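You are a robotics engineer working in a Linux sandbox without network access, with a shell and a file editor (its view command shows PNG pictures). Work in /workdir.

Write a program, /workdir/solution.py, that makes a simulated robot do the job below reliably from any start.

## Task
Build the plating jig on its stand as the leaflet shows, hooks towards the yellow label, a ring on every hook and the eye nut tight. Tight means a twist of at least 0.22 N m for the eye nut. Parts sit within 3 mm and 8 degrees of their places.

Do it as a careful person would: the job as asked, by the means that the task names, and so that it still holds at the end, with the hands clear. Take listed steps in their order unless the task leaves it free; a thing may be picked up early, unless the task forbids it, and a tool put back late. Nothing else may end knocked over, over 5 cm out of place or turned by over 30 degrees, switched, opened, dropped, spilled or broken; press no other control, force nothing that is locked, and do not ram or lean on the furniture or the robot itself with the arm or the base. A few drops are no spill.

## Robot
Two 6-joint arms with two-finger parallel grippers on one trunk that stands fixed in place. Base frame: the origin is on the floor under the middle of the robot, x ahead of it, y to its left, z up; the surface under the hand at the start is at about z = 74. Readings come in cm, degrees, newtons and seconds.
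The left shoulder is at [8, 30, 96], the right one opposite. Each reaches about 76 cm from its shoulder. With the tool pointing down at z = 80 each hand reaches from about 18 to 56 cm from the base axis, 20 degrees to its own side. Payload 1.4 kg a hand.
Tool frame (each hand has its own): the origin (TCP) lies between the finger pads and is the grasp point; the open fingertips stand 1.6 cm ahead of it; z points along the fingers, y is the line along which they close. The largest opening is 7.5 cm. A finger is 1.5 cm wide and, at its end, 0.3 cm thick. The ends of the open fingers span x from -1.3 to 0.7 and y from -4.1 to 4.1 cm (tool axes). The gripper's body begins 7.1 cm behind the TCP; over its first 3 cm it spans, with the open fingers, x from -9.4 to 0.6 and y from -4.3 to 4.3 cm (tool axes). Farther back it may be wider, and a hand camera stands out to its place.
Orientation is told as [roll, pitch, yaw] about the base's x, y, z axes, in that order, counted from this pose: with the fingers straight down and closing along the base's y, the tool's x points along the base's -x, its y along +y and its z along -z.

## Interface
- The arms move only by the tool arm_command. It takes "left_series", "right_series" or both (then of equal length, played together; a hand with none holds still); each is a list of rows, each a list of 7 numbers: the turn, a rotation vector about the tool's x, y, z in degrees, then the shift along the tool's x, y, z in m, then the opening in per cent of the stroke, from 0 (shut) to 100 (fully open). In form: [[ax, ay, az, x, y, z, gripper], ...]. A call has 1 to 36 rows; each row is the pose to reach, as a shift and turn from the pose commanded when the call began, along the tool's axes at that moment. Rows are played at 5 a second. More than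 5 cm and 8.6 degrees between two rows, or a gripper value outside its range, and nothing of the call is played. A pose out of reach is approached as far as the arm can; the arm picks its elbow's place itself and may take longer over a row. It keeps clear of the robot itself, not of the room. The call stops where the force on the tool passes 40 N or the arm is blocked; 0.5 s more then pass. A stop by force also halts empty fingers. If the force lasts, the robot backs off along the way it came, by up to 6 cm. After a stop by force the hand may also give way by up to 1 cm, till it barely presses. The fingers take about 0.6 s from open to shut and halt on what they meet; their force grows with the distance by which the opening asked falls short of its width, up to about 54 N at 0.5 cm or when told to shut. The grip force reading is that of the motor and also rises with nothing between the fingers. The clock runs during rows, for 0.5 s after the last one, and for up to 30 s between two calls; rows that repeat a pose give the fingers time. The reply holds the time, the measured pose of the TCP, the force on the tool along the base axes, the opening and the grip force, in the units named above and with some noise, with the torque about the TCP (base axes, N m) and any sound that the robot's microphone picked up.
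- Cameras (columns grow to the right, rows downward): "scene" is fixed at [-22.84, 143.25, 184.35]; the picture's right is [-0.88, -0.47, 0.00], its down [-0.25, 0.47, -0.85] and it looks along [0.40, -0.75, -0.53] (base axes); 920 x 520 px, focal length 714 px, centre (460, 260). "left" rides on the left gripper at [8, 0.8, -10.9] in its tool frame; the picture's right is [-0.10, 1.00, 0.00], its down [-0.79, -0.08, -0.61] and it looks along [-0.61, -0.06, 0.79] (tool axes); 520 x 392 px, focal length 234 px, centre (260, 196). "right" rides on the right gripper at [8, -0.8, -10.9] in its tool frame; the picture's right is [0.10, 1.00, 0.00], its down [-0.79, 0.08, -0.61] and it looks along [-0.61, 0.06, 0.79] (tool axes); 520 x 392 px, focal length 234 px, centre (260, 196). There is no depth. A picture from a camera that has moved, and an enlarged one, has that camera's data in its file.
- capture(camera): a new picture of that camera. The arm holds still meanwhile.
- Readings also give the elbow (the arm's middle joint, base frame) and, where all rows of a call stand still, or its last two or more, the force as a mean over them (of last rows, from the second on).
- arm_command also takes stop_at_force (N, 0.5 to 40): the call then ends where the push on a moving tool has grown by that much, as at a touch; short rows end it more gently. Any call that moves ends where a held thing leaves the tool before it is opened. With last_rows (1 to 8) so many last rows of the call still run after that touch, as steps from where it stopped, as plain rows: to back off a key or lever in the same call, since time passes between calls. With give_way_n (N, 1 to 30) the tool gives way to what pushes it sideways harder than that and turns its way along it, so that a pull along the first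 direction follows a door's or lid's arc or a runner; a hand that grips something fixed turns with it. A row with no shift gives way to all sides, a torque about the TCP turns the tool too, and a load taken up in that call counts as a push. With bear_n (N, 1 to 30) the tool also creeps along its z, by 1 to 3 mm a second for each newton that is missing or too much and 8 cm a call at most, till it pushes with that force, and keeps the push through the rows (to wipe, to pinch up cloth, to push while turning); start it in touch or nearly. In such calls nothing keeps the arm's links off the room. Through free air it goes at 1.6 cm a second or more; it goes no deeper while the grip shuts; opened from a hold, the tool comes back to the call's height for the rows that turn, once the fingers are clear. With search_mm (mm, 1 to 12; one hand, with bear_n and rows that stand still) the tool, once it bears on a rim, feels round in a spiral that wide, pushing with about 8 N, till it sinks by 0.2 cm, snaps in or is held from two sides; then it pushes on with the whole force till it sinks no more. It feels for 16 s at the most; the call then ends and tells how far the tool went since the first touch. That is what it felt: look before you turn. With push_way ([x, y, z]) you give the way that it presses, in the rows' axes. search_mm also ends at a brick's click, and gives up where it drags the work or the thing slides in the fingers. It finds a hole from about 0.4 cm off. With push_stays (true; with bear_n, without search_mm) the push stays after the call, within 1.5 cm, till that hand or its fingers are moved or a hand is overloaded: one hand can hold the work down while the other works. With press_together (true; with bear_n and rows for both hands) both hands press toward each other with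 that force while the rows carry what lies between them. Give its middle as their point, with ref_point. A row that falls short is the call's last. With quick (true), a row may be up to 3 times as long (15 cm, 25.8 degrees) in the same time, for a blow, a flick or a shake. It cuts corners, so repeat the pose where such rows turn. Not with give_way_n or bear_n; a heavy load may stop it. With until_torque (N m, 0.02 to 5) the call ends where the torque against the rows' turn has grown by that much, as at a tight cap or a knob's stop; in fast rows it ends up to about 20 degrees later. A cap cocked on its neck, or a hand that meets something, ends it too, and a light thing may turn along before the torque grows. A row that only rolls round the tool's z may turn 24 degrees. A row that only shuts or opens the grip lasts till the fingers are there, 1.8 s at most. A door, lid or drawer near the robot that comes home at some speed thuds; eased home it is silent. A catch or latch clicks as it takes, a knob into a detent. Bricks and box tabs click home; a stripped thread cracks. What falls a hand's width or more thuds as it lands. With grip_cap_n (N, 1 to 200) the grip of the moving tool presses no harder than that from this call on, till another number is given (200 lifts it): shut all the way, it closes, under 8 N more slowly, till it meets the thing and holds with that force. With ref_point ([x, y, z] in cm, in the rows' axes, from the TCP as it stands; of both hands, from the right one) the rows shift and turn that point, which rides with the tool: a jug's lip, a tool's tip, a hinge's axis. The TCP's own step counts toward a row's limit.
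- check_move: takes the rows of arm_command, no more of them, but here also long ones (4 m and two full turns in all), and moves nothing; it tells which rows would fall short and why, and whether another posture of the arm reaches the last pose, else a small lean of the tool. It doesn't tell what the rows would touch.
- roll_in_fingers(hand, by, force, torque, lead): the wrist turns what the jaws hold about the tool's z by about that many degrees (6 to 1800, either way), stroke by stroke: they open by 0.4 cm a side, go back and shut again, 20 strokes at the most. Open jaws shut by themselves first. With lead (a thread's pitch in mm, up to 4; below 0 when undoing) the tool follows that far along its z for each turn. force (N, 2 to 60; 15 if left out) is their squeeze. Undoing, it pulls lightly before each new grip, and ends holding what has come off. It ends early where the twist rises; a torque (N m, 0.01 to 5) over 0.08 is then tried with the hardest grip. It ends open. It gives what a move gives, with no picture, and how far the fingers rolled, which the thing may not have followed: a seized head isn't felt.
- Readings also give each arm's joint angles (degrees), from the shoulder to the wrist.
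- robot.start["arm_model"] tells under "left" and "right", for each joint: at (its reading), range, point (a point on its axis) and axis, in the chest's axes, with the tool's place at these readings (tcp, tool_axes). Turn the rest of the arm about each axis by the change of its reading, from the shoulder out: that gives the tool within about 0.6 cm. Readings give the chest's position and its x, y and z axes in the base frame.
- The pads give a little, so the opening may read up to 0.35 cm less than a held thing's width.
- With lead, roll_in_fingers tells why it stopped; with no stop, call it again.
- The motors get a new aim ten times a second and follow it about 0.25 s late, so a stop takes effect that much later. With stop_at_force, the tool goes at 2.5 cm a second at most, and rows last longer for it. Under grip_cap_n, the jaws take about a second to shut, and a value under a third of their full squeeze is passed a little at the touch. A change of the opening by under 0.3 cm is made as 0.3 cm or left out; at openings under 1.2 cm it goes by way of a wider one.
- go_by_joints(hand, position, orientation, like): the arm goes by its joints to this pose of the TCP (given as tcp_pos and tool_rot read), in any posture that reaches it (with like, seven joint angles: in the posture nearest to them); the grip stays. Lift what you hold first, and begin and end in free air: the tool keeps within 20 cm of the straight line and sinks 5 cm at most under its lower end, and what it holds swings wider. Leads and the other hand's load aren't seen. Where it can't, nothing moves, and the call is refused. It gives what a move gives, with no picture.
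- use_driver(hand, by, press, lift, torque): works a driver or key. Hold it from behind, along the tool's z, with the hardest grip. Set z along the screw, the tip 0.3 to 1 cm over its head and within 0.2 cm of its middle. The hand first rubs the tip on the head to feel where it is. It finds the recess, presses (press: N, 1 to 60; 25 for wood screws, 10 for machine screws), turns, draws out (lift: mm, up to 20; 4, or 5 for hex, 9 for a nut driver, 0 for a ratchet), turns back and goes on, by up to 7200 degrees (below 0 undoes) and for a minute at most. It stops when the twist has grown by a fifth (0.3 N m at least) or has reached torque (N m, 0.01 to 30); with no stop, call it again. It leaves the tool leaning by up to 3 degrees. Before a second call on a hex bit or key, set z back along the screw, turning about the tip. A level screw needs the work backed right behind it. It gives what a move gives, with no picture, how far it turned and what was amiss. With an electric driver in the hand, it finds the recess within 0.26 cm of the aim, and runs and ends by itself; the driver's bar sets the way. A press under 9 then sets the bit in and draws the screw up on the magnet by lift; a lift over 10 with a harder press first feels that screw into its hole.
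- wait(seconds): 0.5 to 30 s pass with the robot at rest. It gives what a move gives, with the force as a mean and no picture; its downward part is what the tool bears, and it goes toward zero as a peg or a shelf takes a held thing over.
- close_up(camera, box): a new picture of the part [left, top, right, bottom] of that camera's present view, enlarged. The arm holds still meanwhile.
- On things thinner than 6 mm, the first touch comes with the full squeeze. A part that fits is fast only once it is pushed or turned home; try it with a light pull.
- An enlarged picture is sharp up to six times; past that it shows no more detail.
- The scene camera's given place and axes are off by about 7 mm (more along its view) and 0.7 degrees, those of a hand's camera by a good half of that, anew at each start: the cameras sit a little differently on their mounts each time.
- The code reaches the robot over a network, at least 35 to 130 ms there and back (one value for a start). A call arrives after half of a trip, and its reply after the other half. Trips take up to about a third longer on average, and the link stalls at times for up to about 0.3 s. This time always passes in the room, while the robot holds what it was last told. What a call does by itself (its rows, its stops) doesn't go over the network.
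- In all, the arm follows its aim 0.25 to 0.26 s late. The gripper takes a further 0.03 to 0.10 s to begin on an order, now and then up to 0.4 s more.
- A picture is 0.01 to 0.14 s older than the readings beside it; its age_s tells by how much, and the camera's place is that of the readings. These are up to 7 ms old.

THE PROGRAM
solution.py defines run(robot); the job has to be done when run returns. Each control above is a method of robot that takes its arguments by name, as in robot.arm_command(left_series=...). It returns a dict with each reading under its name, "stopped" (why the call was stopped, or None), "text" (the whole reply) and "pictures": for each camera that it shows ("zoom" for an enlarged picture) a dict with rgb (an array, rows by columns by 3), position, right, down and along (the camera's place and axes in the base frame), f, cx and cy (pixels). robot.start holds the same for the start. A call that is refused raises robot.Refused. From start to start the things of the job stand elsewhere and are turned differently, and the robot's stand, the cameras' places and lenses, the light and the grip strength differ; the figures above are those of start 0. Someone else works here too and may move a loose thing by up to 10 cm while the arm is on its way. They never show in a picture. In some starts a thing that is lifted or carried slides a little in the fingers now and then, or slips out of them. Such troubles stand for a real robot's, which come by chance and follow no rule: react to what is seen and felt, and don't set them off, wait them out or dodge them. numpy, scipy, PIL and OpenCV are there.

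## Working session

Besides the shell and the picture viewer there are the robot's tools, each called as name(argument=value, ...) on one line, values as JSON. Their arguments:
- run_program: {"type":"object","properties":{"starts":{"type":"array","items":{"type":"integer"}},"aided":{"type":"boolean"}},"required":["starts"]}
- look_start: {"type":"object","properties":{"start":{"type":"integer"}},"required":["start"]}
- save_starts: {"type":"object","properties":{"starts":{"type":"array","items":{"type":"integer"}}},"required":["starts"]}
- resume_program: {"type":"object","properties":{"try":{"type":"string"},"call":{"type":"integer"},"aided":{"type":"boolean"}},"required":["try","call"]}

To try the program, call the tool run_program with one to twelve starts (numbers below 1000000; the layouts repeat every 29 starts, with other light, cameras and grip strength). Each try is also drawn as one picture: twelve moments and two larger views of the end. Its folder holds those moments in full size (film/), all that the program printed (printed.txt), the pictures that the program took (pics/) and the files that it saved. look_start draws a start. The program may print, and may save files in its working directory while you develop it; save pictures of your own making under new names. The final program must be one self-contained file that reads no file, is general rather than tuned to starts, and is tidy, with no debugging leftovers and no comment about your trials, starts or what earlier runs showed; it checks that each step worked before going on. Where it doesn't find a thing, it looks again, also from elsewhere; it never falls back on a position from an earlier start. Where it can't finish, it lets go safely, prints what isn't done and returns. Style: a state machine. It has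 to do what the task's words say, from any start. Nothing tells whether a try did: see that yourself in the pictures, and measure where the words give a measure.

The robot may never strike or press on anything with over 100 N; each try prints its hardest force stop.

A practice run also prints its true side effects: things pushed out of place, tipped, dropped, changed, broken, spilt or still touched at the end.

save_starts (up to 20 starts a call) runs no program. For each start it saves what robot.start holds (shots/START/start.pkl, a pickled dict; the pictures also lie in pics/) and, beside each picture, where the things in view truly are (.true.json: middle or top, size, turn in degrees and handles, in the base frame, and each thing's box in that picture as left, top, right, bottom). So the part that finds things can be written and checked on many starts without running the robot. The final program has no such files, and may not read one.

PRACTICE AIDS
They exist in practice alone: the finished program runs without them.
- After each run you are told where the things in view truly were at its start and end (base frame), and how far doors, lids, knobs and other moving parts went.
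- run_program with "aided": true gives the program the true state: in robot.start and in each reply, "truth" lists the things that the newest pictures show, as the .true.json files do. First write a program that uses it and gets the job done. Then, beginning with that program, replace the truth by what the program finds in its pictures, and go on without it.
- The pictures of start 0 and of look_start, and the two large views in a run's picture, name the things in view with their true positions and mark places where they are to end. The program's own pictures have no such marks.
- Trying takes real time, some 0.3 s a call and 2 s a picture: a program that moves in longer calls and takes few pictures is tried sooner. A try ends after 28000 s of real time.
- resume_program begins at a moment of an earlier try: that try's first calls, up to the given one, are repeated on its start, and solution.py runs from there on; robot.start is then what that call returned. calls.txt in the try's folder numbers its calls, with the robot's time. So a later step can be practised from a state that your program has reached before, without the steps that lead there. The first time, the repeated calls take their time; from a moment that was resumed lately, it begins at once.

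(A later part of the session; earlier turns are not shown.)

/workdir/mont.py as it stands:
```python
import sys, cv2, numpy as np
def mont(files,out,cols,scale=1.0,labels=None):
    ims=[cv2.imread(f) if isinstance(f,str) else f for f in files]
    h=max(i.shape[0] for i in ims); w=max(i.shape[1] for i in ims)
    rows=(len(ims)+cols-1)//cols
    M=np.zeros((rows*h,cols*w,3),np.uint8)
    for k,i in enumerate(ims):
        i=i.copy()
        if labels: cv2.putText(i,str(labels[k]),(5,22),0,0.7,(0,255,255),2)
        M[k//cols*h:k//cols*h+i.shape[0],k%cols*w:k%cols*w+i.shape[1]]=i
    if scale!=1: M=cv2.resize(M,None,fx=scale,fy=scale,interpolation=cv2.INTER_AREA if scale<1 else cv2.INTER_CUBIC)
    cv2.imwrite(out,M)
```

```bash
cd /workdir; sed -n 1,400p /tmp/ps.log | awk 'NR>36 && NR<58'; tail -20 /tmp/ps.log; grep -v "^[LR=^]*[LR][a-z][a-z][~>]* \[" /tmp/m1.log | cut -c1-400
```

```text
11:24:39
Mem:            3984        1019        2871          13         318        2964
  PID %CPU   RSS     TIME CMD
    1  0.2 13988 00:02:04 /process_api --firecracker-init --addr 0.0.0.0:2024 --max-ws-buffer-size 32768 --block-local-c
  444  0.0  5304 00:00:00 bash /dev/fd/3
 5993  0.0  4168 00:00:00 /bin/bash dev/pslog.sh 100
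 6027  0.0  3992 00:00:00 ps -eo pid,pcpu,rss,cputime,cmd --sort=-rss
 6029  0.0  3356 00:00:00 cut -c1-120
 6028  0.0  3316 00:00:00 head -16
 5996  0.0  3204 00:00:00 timeout 1500 python dev/mock.py 23 8 10 28 5 24 7 12 15 16 22 25 26 27 11
  443  0.0  1104 00:00:01 line_io_tools/binary_backend --uid 1000 --gid 1000 --startup-timeout 60 --env {"AWS_CA_BUNDLE"
    2  0.0     0 00:00:00 [kthreadd]
    3  0.0     0 00:00:00 [pool_workqueue_release]
    4  0.0     0 00:00:00 [kworker/R-rcu_gp]
    5  0.0     0 00:00:00 [kworker/R-sync_wq]
    6  0.0     0 00:00:00 [kworker/R-kvfree_rcu_reclaim]
11:25:09
Mem:            3984         413        3478          13         318        3571
  PID %CPU   RSS     TIME CMD
    3  0.0     0 00:00:00 [pool_workqueue_release]
    4  0.0     0 00:00:00 [kworker/R-rcu_gp]
12:13:12
Mem:            3984         418        3601          13         177        3566
  PID %CPU   RSS     TIME CMD
    1  0.2 15188 00:02:20 /process_api --firecracker-init --addr 0.0.0.0:2024 --max-ws-buffer-size 32768 --block-local-c
  444  0.0  5304 00:00:00 bash /dev/fd/3
 5993  0.0  4176 00:00:00 /bin/bash dev/pslog.sh 100
 6785  0.0  3992 00:00:00 ps -eo pid,pcpu,rss,cputime,cmd --sort=-rss
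 6787  0.0  3356 00:00:00 cut -c1-120
 6786  0.0  3216 00:00:00 head -16
 6064  0.0  3176 00:00:00 timeout 28000 python3 -u -m robot_link
  443  0.0  1104 00:00:01 line_io_tools/binary_backend --uid 1000 --gid 1000 --startup-timeout 60 --env {"AWS_CA_BUNDLE"
    2  0.0     0 00:00:00 [kthreadd]
    3  0.0     0 00:00:00 [pool_workqueue_release]
    4  0.0     0 00:00:00 [kworker/R-rcu_gp]
--- 23 [54.5  8.5]
Not done: 1 x tube, 1 x bar, 1 x washer, 1 x nut
Ltu Lba Lla Rla Lla Rla Ltu Lba Ltr Rtr Ltr =Rtr Rtr =Ltr <give_up> | t 548 pics 136 {'seat': (np.float64(-0.18), 'tr')} {'choose': 12, 'reach': 7, 'bring': 8, 'offer': 3}
--- 8 [54.5 18.5]
Not done: 1 x tube, 1 x bar, 1 x washer, 1 x nut
Ltu Lba~ Lba Lla Rla Lla Rla Ltu Lba~ Lba Rtr Rtr Rtr =Ltr Rtr <give_up> | t 554 pics 142 {} {'choose': 26, 'reach': 5, 'bring': 5}
--- 10 [54.5 13.5]
Not done: 1 x tube, 1 x bar, 1 x washer, 1 x nut
Ltu Lba~ Lba Lla Lla Rla Rla Ltu Lba~ Lba Rtr Rtr Ltr =Rtr Rtr =Ltr <give_up> | t 569 pics 146 {} {'choose': 27, 'reach': 6, 'bring': 4}
--- 28 [49.5 43.5]
Not done: 1 x bar, 1 x washer, 1 x nut
Ltu Lba Lla Lla Lla Lla Ltu Lba> Lba Ltr Ltr Ltr Ltr Ltu <give_up> | t 486 pics 105 {'seat': (np.float64(-0.03), 'tr')} {'choose': 11, 'reach': 6, 'bring': 16}
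--- 5 [49.5 23.5]
Not done: 1 x bar, 1 x washer, 1 x nut
Ltu Lba~ Lba Lla Rla Lla Rla Ltu Lba Rtr Rtr =Ltr Rtr Ltr Ltu <give_up> | t 592 pics 141 {'seat': (np.float64(-0.74), 'tr'), 'release': (np.float64(-1.01), 'tr')} {'choose': 20, 'reach': 4, 'bring': 18}
--- 24 [59.5  8.5]
Not done: 1 x washer, 1 x nut
Ltu Lba Lla Lla Rla Rla Ltu Lba Rtr Rtr Ltr Rtr Ltu Lba> Lba Rsm Rsm Rsm Lsm <give_up> | t 722 pics 195 {'seat': (np.float64(-0.06), 'tr')} {'choose': 16, 'reach': 9, 'bring': 10}
--- 7 [54.5 13.5]
Not done: 1 x nut
Ltu Lba Rla Lla Rla Lla Ltu Lba Rtr Rtr Ltr Rtr Ltu Lba~ Lba Rsm Rsm Lsm Lsm Lwa <give_up> | t 763 pics 200 {'thread': (np.float64(-0.09), 'wa')} {'choose': 28, 'reach': 9, 'bring': 17}
--- 12 [59.5  3.5]
Not done: 1 x nut
Ltu Lba Lla Rla Rla Lla Ltu Lba Rtr Rtr Rtr Rtr Ltu Lba Rsm Rsm Rsm Rsm Lwa <give_up> | t 718 pics 198 {} {'choose': 15, 'reach': 11, 'bring': 13}
--- 15 [49.5 23.5]
Not done: 1 x nut
Ltu Lba Lla Rla Rla Lla Ltu Lba~ Lba Rtr Rtr Rtr Ltr Ltu Lba~ Lba Rsm Rsm Lsm Lsm Lwa <give_up> | t 812 pics 202 {'seat': (np.float64(-0.11), 'la'), 'release': (np.float64(-0.57), 'sm'), 'thread': (np.float64(-0.01), 'wa')} {'choose': 35, 'reach': 8, 'bring': 20}
--- 16 [59.5  3.5]
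Not done: 1 x washer, 1 x nut
Ltu Lba Rla Lla Rla Lla Ltu Lba~ Lba Rtr Rtr Rtr Rtr =Ltr Ltu Lba~ Lba Rsm Rsm Rsm Rsm <give_up> | t 766 pics 206 {} {'choose': 26, 'reach': 7, 'bring': 13}
--- 22 [49.5 23.5]
Not done: 1 x washer, 1 x nut
Ltu Lba~ Lba Lla Rla Lla Rla Ltu Lba~ Lba Rtr Rtr Rtr =Ltr Rtr Ltu Lba~ Lba Rsm Rsm Lsm Lsm <give_up> | t 821 pics 205 {'seat': (np.float64(-0.64), 'sm'), 'release': (np.float64(-0.64), 'sm')} {'choose': 35, 'reach': 7, 'bring': 16}
--- 25 [54.5 13.5]
Not done: 1 x tube, 1 x bar, 1 x washer, 1 x nut
Ltu Lba Lla Lla Rla Rla Ltu Lba~ Lba Rtr Rtr Ltr =Rtr Rtr <give_up> | t 512 pics 137 {} {'choose': 19, 'reach': 13, 'bring': 3}
--- 26 [49.5 23.5]
The jig is built.
Ltu Lba Lla Rla Lla Rla Ltu Lba~ Lba Rtr Ltr Rtr Ltr Ltu Lba> Lba> Lba~ Lba Rsm Rsm Lsm Lsm Lwa Lnu | t 1113 pics 230 {'release': (np.float64(-0.38), 'tr'), 'seat': (np.float64(-0.06), 'tr'), 'thread': (np.float64(-0.23), 'wa')} {'choose': 47, 'reach': 10, 'bring': 25}
--- 27 [54.5 18.5]
The jig is built.
Ltu Lba Lla Rla Rla Lla Ltu Lba Rtr Rtr =Ltr Rtr Ltr Ltu Lba~ Lba Rsm Rsm Lsm Lsm Lwa Lnu | t 1017 pics 228 {} {'choose': 25, 'reach': 5, 'bring': 23}
--- 11 [49.5 13.5]
The jig is built.
Ltu Lba Lla Rla Lla Rla Ltu Lba~ Lba Rtr Rtr Ltr Rtr Ltu Lba~ Lba Rsm Rsm Lsm Lsm Lwa Lnu | t 1023 pics 231 {'thread': (np.float64(-0.05), 'wa')} {'choose': 34, 'reach': 14, 'bring': 20}
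```

View /workdir/runs/020_start87/film.png

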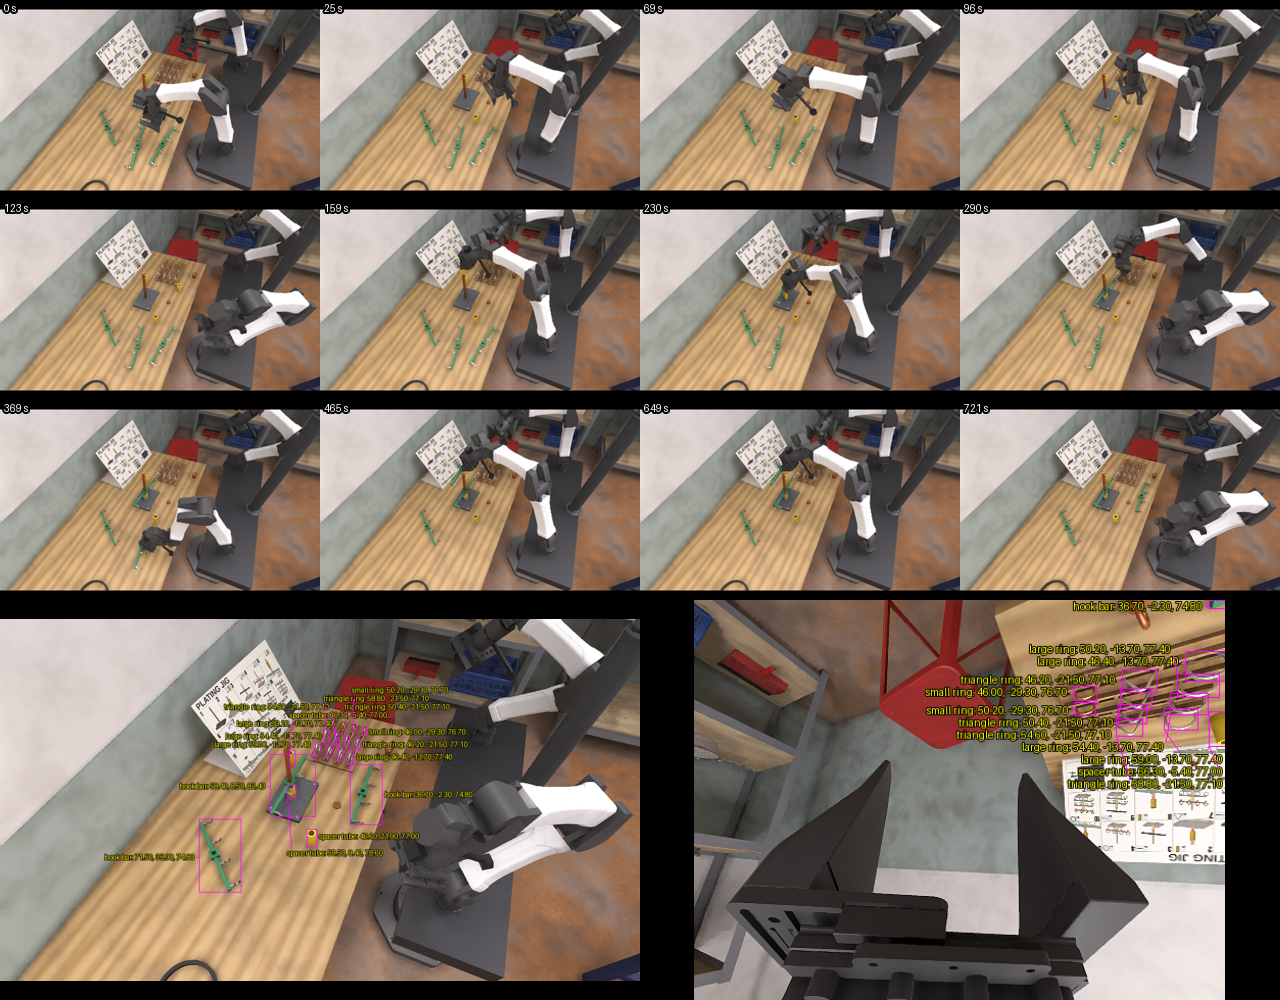

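```bash
cd /workdir/runs/020_start87; grep -n "== choose\|!!\|plan\|== search" log.txt | head -50; awk '/\[1[3-9][0-9]s|\[2[0-6][0-9]s/' log.txt | cut -c1-200
```

```text
62:[127s c74] == choose cpu 62
76:[127s c74]   plan left tube [42.32 -6.35 77.01] z [-0.11 -0.84 -0.53] cost 0.00 w 2.8 to [60.59  8.49 78.52]
118:[181s c103] == choose cpu 63
119:[181s c103]   plan left bar [38.52 34.54 74.01] z [ 0.75 -0.16 -0.64] cost 0.20 w 2.8 to [60.3   8.09 81.53]
157:[248s c131] !! thread: the bar does not go down the post
164:[255s c135] !! bring: the bar slipped out
166:[255s c135] == choose cpu 66
167:[255s c135] == search cpu 66
248:[320s c211] == choose cpu 85
249:[320s c211]   plan left bar [50.86 40.48 74.58] z [ 0.04 -0.28 -0.96] cost 0.00 w 2.8 to [48.72 39.73 74.  ]
270:[356s c226] == choose cpu 92
271:[356s c226]   plan left bar [48.54 39.76 74.  ] z [ 0.76  0.07 -0.64] cost 0.20 w 2.8 to [60.32  8.   81.54]
311:[416s c255] !! thread: the bar does not go down the post
337:[458s c273] !! thread: the bar does not go down the post
363:[500s c291] !! thread: the bar does not go down the post
395:[547s c313] !! thread: the bar does not go down the post
428:[596s c336] !! thread: the bar does not go down the post
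460:[643s c358] !! thread: the bar does not go down the post
487:[688s c377] !! thread: the bar does not go down the post
503:[712s c385] == choose cpu 107
505:[712s c385] == choose cpu 107
507:[712s c385] == choose cpu 107
511:[721s c387] !! Not done: 3 x bar, 2 x tube, 1 x washer, 1 x nut
[134s c75]   mv l 23 at [42.82 -2.4  81.2 ] miss [-0.06 -0.16  0.09] 0.3 F [-3.4, 2.0, 1.0] w 4.81
[134s c76]   p53 l f716 tube ok q1.00 n147 s5 [ 0.51 -0.34  0.48 -0.4  -1.01  0.99]
[134s c76] == grasp cpu 62
[136s c77]   mv l 5 at [42.77 -4.4  79.9 ] miss [0.01 0.06 0.02] 0.2 F [-3.1, 2.4, 2.3] w 4.81
[136s c78]   p54 l f640 tube ok q0.97 n148 s1 [ 0.08 -0.03  0.09 -0.1  -0.25  0.44]
[138s c79]   mv l 5 at [42.61 -5.66 79.16] miss [0.03 0.05 0.12] 0.3 F [-2.9, 2.1, 2.1] w 4.81
[140s c80]   grip (0, 4) 2.66 53.5
[142s c81]   mv l 6 at [42.69 -5.77 82.07] miss [ 0.01 -0.05 -0.12] 0.1 F [1.1, -0.2, -2.8] w 2.66
[142s c82]   p55 l f590 tube ok q0.97 n114 s0 [-0.01 -0.03  0.03 -0.19  0.27  0.02]
[142s c82] == bring cpu 62
[148s c83]   mv l 22 at [ 59.93   8.6  107.23] miss [0.07 0.07 0.12] 0.2 F [-5.2, 2.3, -2.8] w 2.66
[148s c83] == thread cpu 63
[151s c84]   mv r 11 at [ 49.59  -8.35 106.72] miss [-0.07  0.1   0.18] 0.1 F [-5.5, -1.1, -1.8] w 7.51
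[151s c85]   p56 l f632 stand ok q0.74 n69 s2 [ 0.25  0.42 -0.01  0.27 -0.03  0.09]
[151s c85]   p56 l f632 tube ok q1.00 n66 s0 [ 0.01  0.   -0.    0.07  0.18  0.05]
[151s c86]   p57 r f1168 stand ok q0.96 n78 s16 [ 0.06  0.5   1.14  0.21 -1.06  0.46]
[151s c86]   p57 r f1168 tube ok q1.00 n54 s12 [ 0.14 -0.16 -0.22  0.24  0.44 -0.35]
[154s c87]   mv l 10 at [ 59.67   8.23 105.84] miss [ 0.06 -0.26 -0.06] 0.3 F [6.1, -3.1, 1.2] w 2.66
[154s c88]   p58 l f636 stand ok q0.88 n65 s2 [ 0.16  0.19  0.12  0.06 -0.12  0.15]
[154s c88]   p58 l f636 tube ok q1.00 n91 s0 [ 0.01 -0.    0.    0.01 -0.06  0.01]
[154s c89]   p59 r f1168 stand ok q1.00 n65 s1 [ 0.01  0.02 -0.02  0.02  0.02 -0.11]
[154s c89]   p59 r f1168 tube ok q0.96 n93 s12 [-0.05 -0.18 -0.09  0.27 -0.14 -0.31]
[156s c90]   mv l 3 at [ 59.53   8.21 105.97] miss [0.01 0.01 0.08] 0.1 F [0.0, -0.7, -2.8] w 2.66
[156s c91]   p60 l f636 stand ok q0.76 n68 s1 [ 0.01 -0.15 -0.   -0.19 -0.   -0.11]
[156s c91]   p60 l f636 tube ok q1.00 n89 s0 [ 0.01 -0.    0.01  0.01 -0.02  0.01]
[156s c92]   p61 r f1168 stand ok q0.92 n66 s1 [ 0.    0.03  0.    0.03  0.03 -0.01]
[156s c92]   p61 r f1168 tube ok q0.97 n87 s9 [-0.1  -0.11 -0.06  0.13 -0.05 -0.12]
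[159s c93]   mv l 11 at [ 59.54   8.16 104.32] miss [ 0.05  0.03 -0.  ] 0.1 F [5.6, -3.6, 2.4] w 2.66
[162s c94]   mv l 11 at [ 59.55   8.16 102.1 ] miss [0.07 0.04 0.2 ] 0.5 F [6.2, -2.4, 1.8] w 2.66
[164s c95]   mv l 4 at [ 59.57   8.23 100.51] miss [0.1  0.12 0.16] 0.6 F [5.1, -3.6, -0.1] w 2.66
[166s c96]   mv l 7 at [59.66  8.11 95.92] miss [ 0.2  -0.01  0.49] 0.9 F [1.1, 0.6, 1.7] w 2.66
[168s c97]   mv l 7 at [59.74  8.14 91.66] miss [0.3  0.02 1.17] 1.2 F [-0.1, 1.4, 4.5] w 2.66
[171s c98]   mv l 8 at [59.84  8.14 86.4 ] miss [0.42 0.02 0.84] 1.5 F [0.6, 1.1, 2.8] w 2.66
[173s c99]   mv l 8 at [59.88  8.17 81.44] miss [0.48 0.04 0.79] 1.6 F [1.7, 0.4, 1.6] w 2.66
[177s c100]   mv l 15 at [59.84  8.23 80.92] miss [0.43 0.1  0.28] 1.3 F [2.7, -1.6, 1.1] w 2.66
[177s c100] == release cpu 63
[178s c101]   grip (4.1, 3) 4.07 0.0
[181s c102]   mv l 8 at [56.51  8.21 82.92] miss [ 0.12 -0.03 -0.03] 0.2 F [3.6, -1.9, -0.7] w 4.07
[181s c102] == check cpu 63
[181s c103]   p62 l f694 tube ok q1.00 n143 s6 [ 0.62  0.12  0.37  0.13 -0.64  0.09]
[181s c103] == choose cpu 63
[181s c103]   plan left bar [38.52 34.54 74.01] z [ 0.75 -0.16 -0.64] cost 0.20 w 2.8 to [60.3   8.09 81.53]
[181s c103] == reach cpu 63
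[185s c104]   mv l 14 at [33.66 35.69 78.5 ] miss [-0.08  0.01 -0.08] 0.4 F [1.8, -0.4, -2.7] w 4.77
[185s c105]   p63 l f281 bar ok q0.89 n139 s2 [ 0.19  0.16  0.11  0.43 -0.23  0.2 ]
[185s c105] == grasp cpu 64
[187s c106]   mv l 6 at [35.43 35.26 76.8 ] miss [0.04 0.01 0.04] 0.4 F [-2.2, -0.3, 1.9] w 4.77
[187s c107]   p64 l f234 bar ok q0.83 n104 s2 [-0.04  0.04 -0.07  0.24  0.09 -0.12]
[189s c108]   mv l 6 at [36.68 35.05 76.08] miss [0.22 0.05 0.32] 0.9 F [-2.1, 1.0, 3.4] w 4.77
[192s c109]   mv l 9 at [36.44 35.04 75.84] miss [-0.01  0.04  0.08] 0.2 F [-1.8, 0.9, 2.6] w 4.77
[193s c110]   grip (0, 4) 2.77 53.9
[196s c111]   mv l 8 at [36.28 34.97 78.65] miss [-0.22 -0.09 -0.18] 0.5 F [-0.2, 0.3, -4.9] w 2.77
[196s c112]   p65 l f234 bar ok q0.78 n109 s6 [0.04 0.05 0.02 0.45 2.77 1.53]
[196s c112] == bring cpu 64
[203s c113]   mv l 24 at [ 57.91   7.99 103.59] miss [-0.17 -0.13 -0.05] 0.5 F [-5.3, 4.3, -3.9] w 2.77
[203s c113] == thread cpu 65
[203s c114]   p66 l f764 stand ok q0.85 n68 s1 [ 0.18 -0.02  0.22 -0.08 -0.2  -0.16]
[203s c114]   p66 l f764 bar ok q0.62 n287 s3 [ 0.03 -0.01  0.03  0.11  1.37  0.18]
[203s c115]   p67 r f1159 stand ok q0.97 n61 s0 [ 0.06  0.01  0.07  0.01 -0.08  0.01]
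[203s c115]   p67 r f1159 bar NO q0.36 n346 s2 [ 0.32 -0.43  0.13 -1.8  -8.1  -2.62]
[206s c116]   mv l 9 at [ 58.17   8.36 102.45] miss [0.11 0.22 0.03] 0.3 F [5.5, -4.1, -0.1] w 2.77
[209s c117]   mv l 9 at [ 58.18   8.3  102.42] miss [0.13 0.16 0.07] 0.2 F [6.0, -3.7, 0.5] w 2.77
[211s c118]   mv l 9 at [ 58.18   8.31 102.44] miss [0.13 0.18 0.09] 0.1 F [5.2, -2.8, 0.3] w 2.77
[211s c119]   p68 l f750 stand ok q0.93 n67 s5 [ 0.27  0.21  0.24 -0.13 -0.23  0.16]
[211s c119]   p68 l f750 bar ok q0.63 n286 s0 [ 0.02 -0.01  0.    0.01 -0.09 -0.03]
[211s c120]   p69 r f1159 stand ok q0.96 n57 s0 [-0.   -0.03  0.01 -0.01 -0.01  0.03]
[211s c120]   p69 r f1159 bar ok q0.51 n348 s5 [ 0.23 -0.74  0.16 -0.8  -6.43 -1.02]
[218s c121]   mv l 23 at [ 58.14   8.16 100.92] miss [-0.11 -0.11 -0.  ] 0.2 F [-5.3, 1.6, -2.3] w 2.77
[220s c122]   mv l 10 at [ 57.99   8.21 100.02] miss [-0.18  0.02  1.62] 1.2 F [2.5, -2.9, 3.1] w 2.77
[224s c123]   mv l 15 at [57.87  8.06 98.06] miss [-0.29 -0.1  -0.32] 0.8 F [6.8, -2.9, 0.6] w 2.77
[226s c124]   mv l 4 at [57.96  8.17 97.25] miss [-0.2   0.01  0.13] 0.5 F [5.4, -4.2, 0.1] w 2.77
[228s c125]   mv l 7 at [58.04  8.29 92.45] miss [-0.11  0.12 -0.03] 0.6 F [-0.9, -1.0, 1.0] w 2.77
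[230s c126]   mv l 7 at [57.97  8.16 87.77] miss [-0.16 -0.   -0.05] 0.3 F [1.6, -1.1, -0.3] w 2.77
[232s c127] STOPPED stopped in row 7 (left hand): the force on the tool passed its limit at 40 N (the readings are from after the stop); the commanded pose is now the measured one
[232s c127]   mv l 7 at [58.01  8.25 84.46] miss [-0.09  0.08  1.29] 1.4 F [1.4, 0.2, -2.0] w 2.77
[236s c128]   mv l 15 at [57.93  8.09 84.22] miss [-0.17 -0.08  1.06] 0.8 F [-2.8, 1.6, 1.9] w 2.74
[240s c129]   mv l 15 at [57.97  8.16 84.01] miss [-0.14 -0.    0.85] 0.7 F [-0.1, -2.8, -1.3] w 2.77
[244s c130]   mv l 15 at [57.96  8.14 83.92] miss [-0.14 -0.02  0.76] 1.0 F [-3.3, -0.1, -1.0] w 2.74
[248s c131]   mv l 15 at [57.94  8.21 83.76] miss [-0.16  0.04  0.6 ] 1.0 F [-4.1, -0.3, 0.1] w 2.74
[248s c131] !! thread: the bar does not go down the post
[248s c131] == recover cpu 66
[250s c132] STOPPED stopped in row 11 (left hand): the force on the tool passed its limit at 40 N (the readings are from after the stop); the commanded pose is now the measured one
[250s c132]   mv l 30 at [57.62  8.33 83.96] miss [ -0.54   0.19 -19.6 ] 1.9 F [-0.8, 0.6, -4.9] w 2.74
[251s c133]   grip (0,) 2.74 53.6
[251s c133] == bring cpu 66
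[255s c135] STOPPED stopped in row 6 (left hand): the held thing left the tool; the commanded pose is now the measured one
[255s c135] !! bring: the bar slipped out
[255s c135] == recover cpu 66
[255s c135] == choose cpu 66
[255s c135] == search cpu 66
[260s c137]   mv l 18 at [ 19.53  38.55 105.  ] miss [ 0.05  0.18 -0.13] 0.2 F [0.8, -1.4, 1.7] w 0.0
[262s c138]   mv r 8 at [ 44.89 -11.28  94.9 ] miss [-0.12 -0.42  0.36] 0.9 F [-0.2, 0.2, 1.9] w 7.51
[262s c139]   p70 r f234 stand ok q0.73 n98 s3 [-0.16 -0.24 -0.09  0.12 -0.02 -0.4 ]
[262s c139]   p70 r f234 bar NO q0.69 n29 s0 [-0.06  0.25 -0.31 -0.21  0.07 -0.76]
[262s c139]   p70 r f234 bar NO q0.00 n3 s0 [0. 0. 0. 0. 0. 0.]
[262s c139]   p70 r f234 tube NO q0.00 n6 s0 [0. 0. 0. 0. 0. 0.]
[262s c139]   p70 r f234 tube NO q0.92 n13 s0 [-0.07 -0.04 -0.13 -0.1  -0.24 -0.  ]
[262s c139]   p70 r f234 tube NO q0.92 n24 s1 [ 0.12 -0.45 -0.28 -0.16  0.17  3.3 ]
[262s c144]   p75 r f234 stand ok q0.74 n97 s1 [-0.01 -0.02  0.    0.12 -0.1  -0.13]
[262s c144]   p75 r f234 bar NO q0.67 n30 s2 [-0.06  0.6  -0.55 -0.32  0.18 -0.89]
[262s c144]   p75 r f234 bar NO q0.00 n4 s0 [0. 0. 0. 0. 0. 0.]
[262s c144]   p75 r f234 tube NO q0.00 n5 s0 [0. 0. 0. 0. 0. 0.]
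[262s c144]   p75 r f234 tube NO q0.83 n12 s1 [-0.15 -0.14 -0.32 -0.43 -0.37 -0.02]
[262s c144]   p75 r f234 tube NO q0.92 n24 s2 [ 0.25 -0.37 -0.43 -0.24  0.22  7.44]
```

```bash
cd /workdir/runs/020_start87; python -c "
import sys;sys.path.insert(0,'/workdir')
from mont import mont
mont([f'o{n:03d}.jpg' for n in (63,64,65,66,67,69)],'/workdir/v/a.png',3,1)"; sed -n 1,61p log.txt | cut -c1-160
```

```text
[0s c0] == survey cpu 1
[2s c1]   mv l 7 at [ 31.91  30.43 103.23] miss [ 0.21 -0.05  0.26] 1.1 F [0.6, -0.1, -1.2] w 7.51
[5s c2]   mv l 10 at [ 19.04  37.33 104.3 ] miss [ 0.18 -0.09  0.05] 1.6 F [1.3, -1.8, 2.8] w 7.51
[7s c3]   mv r 7 at [ 31.64 -30.19 102.44] miss [-0.07  0.04  0.26] 0.2 F [-0.3, 0.1, -2.5] w 7.51
[10s c4]   mv r 10 at [ 18.87 -37.35 104.33] miss [0.02 0.07 0.08] 0.4 F [0.9, 0.5, 2.0] w 7.51
[14s c5]   mv l 13 at [ 33.89  26.67 102.02] miss [ 0.   -0.07  0.02] 0.3 F [-3.1, 0.1, -2.4] w 7.51
[14s c6]   p1 l f234 stand NO q0.86 n85 s23 [ 2.98 -3.18 -2.85 -0.1   3.34  1.87]
[14s c6]   p1 l f234 stand ok q0.92 n86 s13 [ 1.1  -1.92 -2.79 -0.1   3.67  0.95]
[14s c6]   p1 l f234 leaflet ok q0.86 n63 s1 [-0.31 -2.67  0.24 -0.36 -0.32 -0.78]
[14s c7]   p2 l f1168 tube ok q0.98 n104 s6 [ 1.18 -1.04  0.29  0.55  0.23  1.96]
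[14s c8]   p3 l f1168 tube ok q1.00 n83 s3 [-0.14 -0.96  0.13 -0.01 -0.31  4.42]
[14s c9]   p4 l f1159 tube ok q1.00 n83 s6 [ 1.09 -2.56  0.11 -0.06 -0.19 -1.25]
[14s c10]   p5 l f1168 tube ok q0.93 n61 s8 [ 2.34 -1.4   0.2  -0.07 -0.2   7.29]
[14s c11]   p6 l f763 bar ok q0.93 n202 s0 [-0.16 -0.09 -0.05  0.06  0.09  0.87]
[14s c12]   p7 l f1159 nut ok q0.63 n103 s2 [-0.03  0.02  0.13 -0.07 -0.04  5.77]
[14s c13]   p8 l f1168 washer ok q1.00 n44 s0 [-0.65  0.02 -0.    0.01 -0.01  0.3 ]
[25s c17]   mv l 6 at [ 34.06  20.94 100.59] miss [-0.05  0.02 -0.12] 0.1 F [-2.6, 2.1, -2.2] w 7.51
[25s c18]   p12 l f234 stand ok q0.92 n74 s5 [ 0.04 -0.28 -0.24 -0.81  0.75 -0.16]
[25s c18]   p12 l f234 bar ok q0.98 n55 s3 [ 0.24  0.    0.15  0.16  0.01 -0.13]
[29s c19]   mv l 13 at [28.2  35.35 99.46] miss [-0.   -0.    0.03] 0.2 F [2.6, 0.0, 1.4] w 7.51
[29s c20]   p13 l f234 stand ok q0.84 n116 s1 [ 0.07  0.36 -0.35  0.41  0.16  0.04]
[29s c21]   p14 l f607 bar ok q0.91 n246 s0 [-0.07 -0.15 -0.07 -0.09 -0.    0.65]
[29s c22]   p15 l f796 bar ok q0.94 n200 s2 [ 0.25 -1.38 -0.08 -0.07  0.    0.36]
[32s c23]   mv l 7 at [ 42.44  35.34 102.76] miss [ 0.14 -0.07  0.03] 0.2 F [-3.0, 0.5, -2.5] w 7.51
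[32s c24]   p16 l f234 stand ok q0.72 n134 s3 [ 0.36 -0.08  0.17  0.2  -0.23  0.11]
[32s c24]   p16 l f234 bar ok q0.88 n41 s4 [-0.38  0.08 -0.04 -0.02  0.08 -0.52]
[32s c24]   p16 l f234 bar ok q1.00 n82 s3 [-0.23  0.1  -0.02 -0.06 -0.01  0.06]
[32s c25]   p17 l f234 stand NO q0.66 n133 s0 [ 0.08 -0.06 -0.12  0.09  0.11  0.08]
[32s c25]   p17 l f234 bar ok q0.93 n42 s0 [-0.03  0.02 -0.    0.02  0.04  0.15]
[32s c25]   p17 l f234 bar ok q1.00 n82 s0 [ 0.01  0.01 -0.02 -0.03 -0.01 -0.02]
[36s c26]   mv l 11 at [ 19.09  38.17 104.94] miss [-0.11 -0.01 -0.03] 0.2 F [-0.2, -0.8, 2.0] w 7.51
[40s c27]   mv r 11 at [ 20.65 -28.86 101.63] miss [ 0.06 -0.07  0.06] 0.3 F [0.6, -1.2, 2.4] w 7.51
[46s c31]   mv r 9 at [ 37.29 -29.17 104.09] miss [-0.2   0.02 -0.1 ] 0.4 F [-3.4, -0.2, -2.7] w 7.51
[46s c32]   p21 r f234 stand ok q0.85 n59 s4 [ 0.2   3.22 -0.53  1.4  -0.5   2.02]
[58s c37]   mv r 10 at [ 49.8  -12.16  99.07] miss [-0.04  0.06 -0.04] 0.3 F [-5.2, -1.9, -1.3] w 7.51
[58s c38]   p26 r f234 stand ok q0.71 n82 s8 [ 0.62  0.04 -0.05  0.72  0.34  1.36]
[61s c39]   mv r 8 at [ 31.4   -9.14 100.82] miss [-0.04  0.16  0.02] 0.4 F [3.1, 2.7, 1.9] w 7.51
[61s c40]   p27 r f234 stand ok q0.78 n46 s11 [ 0.47 -1.17  0.54 -1.63 -0.79 -0.35]
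[65s c41]   mv r 16 at [ 17.71 -38.15 105.8 ] miss [ 0.07 -0.13  0.07] 0.6 F [1.6, 0.5, 2.0] w 7.51
[69s c42]   mv l 12 at [ 46.96  28.81 101.61] miss [-0.08 -0.24 -0.14] 0.1 F [-4.2, 0.9, -2.1] w 7.51
[69s c43]   p28 l f234 stand ok q0.83 n98 s1 [ 0.23 -0.15 -0.06 -0.05 -0.07  0.07]
[69s c43]   p28 l f234 bar ok q0.93 n56 s2 [ 0.21  0.11  0.13  0.04 -0.07  0.27]
[76s c47]   mv l 5 at [ 40.41  30.57 100.28] miss [-0.01  0.07  0.1 ] 0.3 F [3.2, -0.9, 1.5] w 7.51
[76s c48]   p32 l f234 stand ok q0.90 n51 s1 [-0.12  0.09 -0.13 -0.06  0.21  0.07]
[76s c48]   p32 l f234 bar ok q0.99 n91 s1 [ 0.21  0.02  0.08  0.09 -0.01  0.18]
[87s c53]   mv l 9 at [38.53 19.76 98.86] miss [ 0.03 -0.12  0.04] 0.4 F [-2.5, 1.7, -1.6] w 7.51
[87s c54]   p37 l f234 stand ok q0.83 n48 s2 [-0.23 -0.15 -0.18 -0.2   0.3  -0.  ]
[102s c60]   mv l 14 at [29.98 37.88 99.61] miss [ 0.02 -0.03  0.09] 0.3 F [2.8, 0.1, 1.5] w 7.51
[102s c61]   p43 l f234 stand ok q0.80 n121 s1 [-0.06  0.21 -0.16  0.19  0.08  0.01]
[102s c61]   p43 l f234 bar ok q0.98 n84 s0 [ 0.08  0.01 -0.04 -0.02 -0.01 -0.04]
[102s c61]   p43 l f234 bar ok q0.98 n61 s0 [-0.02 -0.11 -0.02 -0.02  0.01 -0.1 ]
[104s c62]   mv l 6 at [ 41.74  35.94 100.36] miss [ 0.02 -0.06  0.04] 0.2 F [-3.7, 0.8, -2.2] w 7.51
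[104s c63]   p44 l f234 stand ok q0.82 n130 s0 [ 0.11  0.11  0.02  0.   -0.07  0.23]
[104s c63]   p44 l f234 bar ok q0.95 n40 s0 [-0.03 -0.03  0.07  0.03 -0.03 -0.48]
[104s c63]   p44 l f234 bar ok q1.00 n80 s0 [-0.01  0.11  0.01  0.05 -0.   -0.2 ]
[108s c64]   mv l 10 at [ 38.84  18.99 103.29] miss [ 0.01 -0.07  0.04] 0.2 F [-3.4, 1.5, -2.7] w 7.51
[108s c65]   p45 l f234 stand ok q0.89 n99 s1 [-0.03 -0.17 -0.03 -0.12  0.13 -0.01]
[108s c65]   p45 l f234 bar ok q0.92 n66 s2 [ 0.34  0.03  0.05  0.03 -0.03  0.66]
[123s c71]   mv l 13 at [ 19.43  38.46 104.98] miss [-0.04  0.02  0.02] 0.4 F [0.4, -0.8, 2.0] w 7.51
[127s c72]   mv r 13 at [ 30.66 -26.91  96.26] miss [ 0.01  0.16 -0.  ] 0.4 F [-0.4, -0.2, 1.6] w 7.51
[127s c73]   p51 r f234 stand ok q0.91 n65 s2 [ 0.18  0.04  0.43 -0.07 -0.59 -0.09]
```

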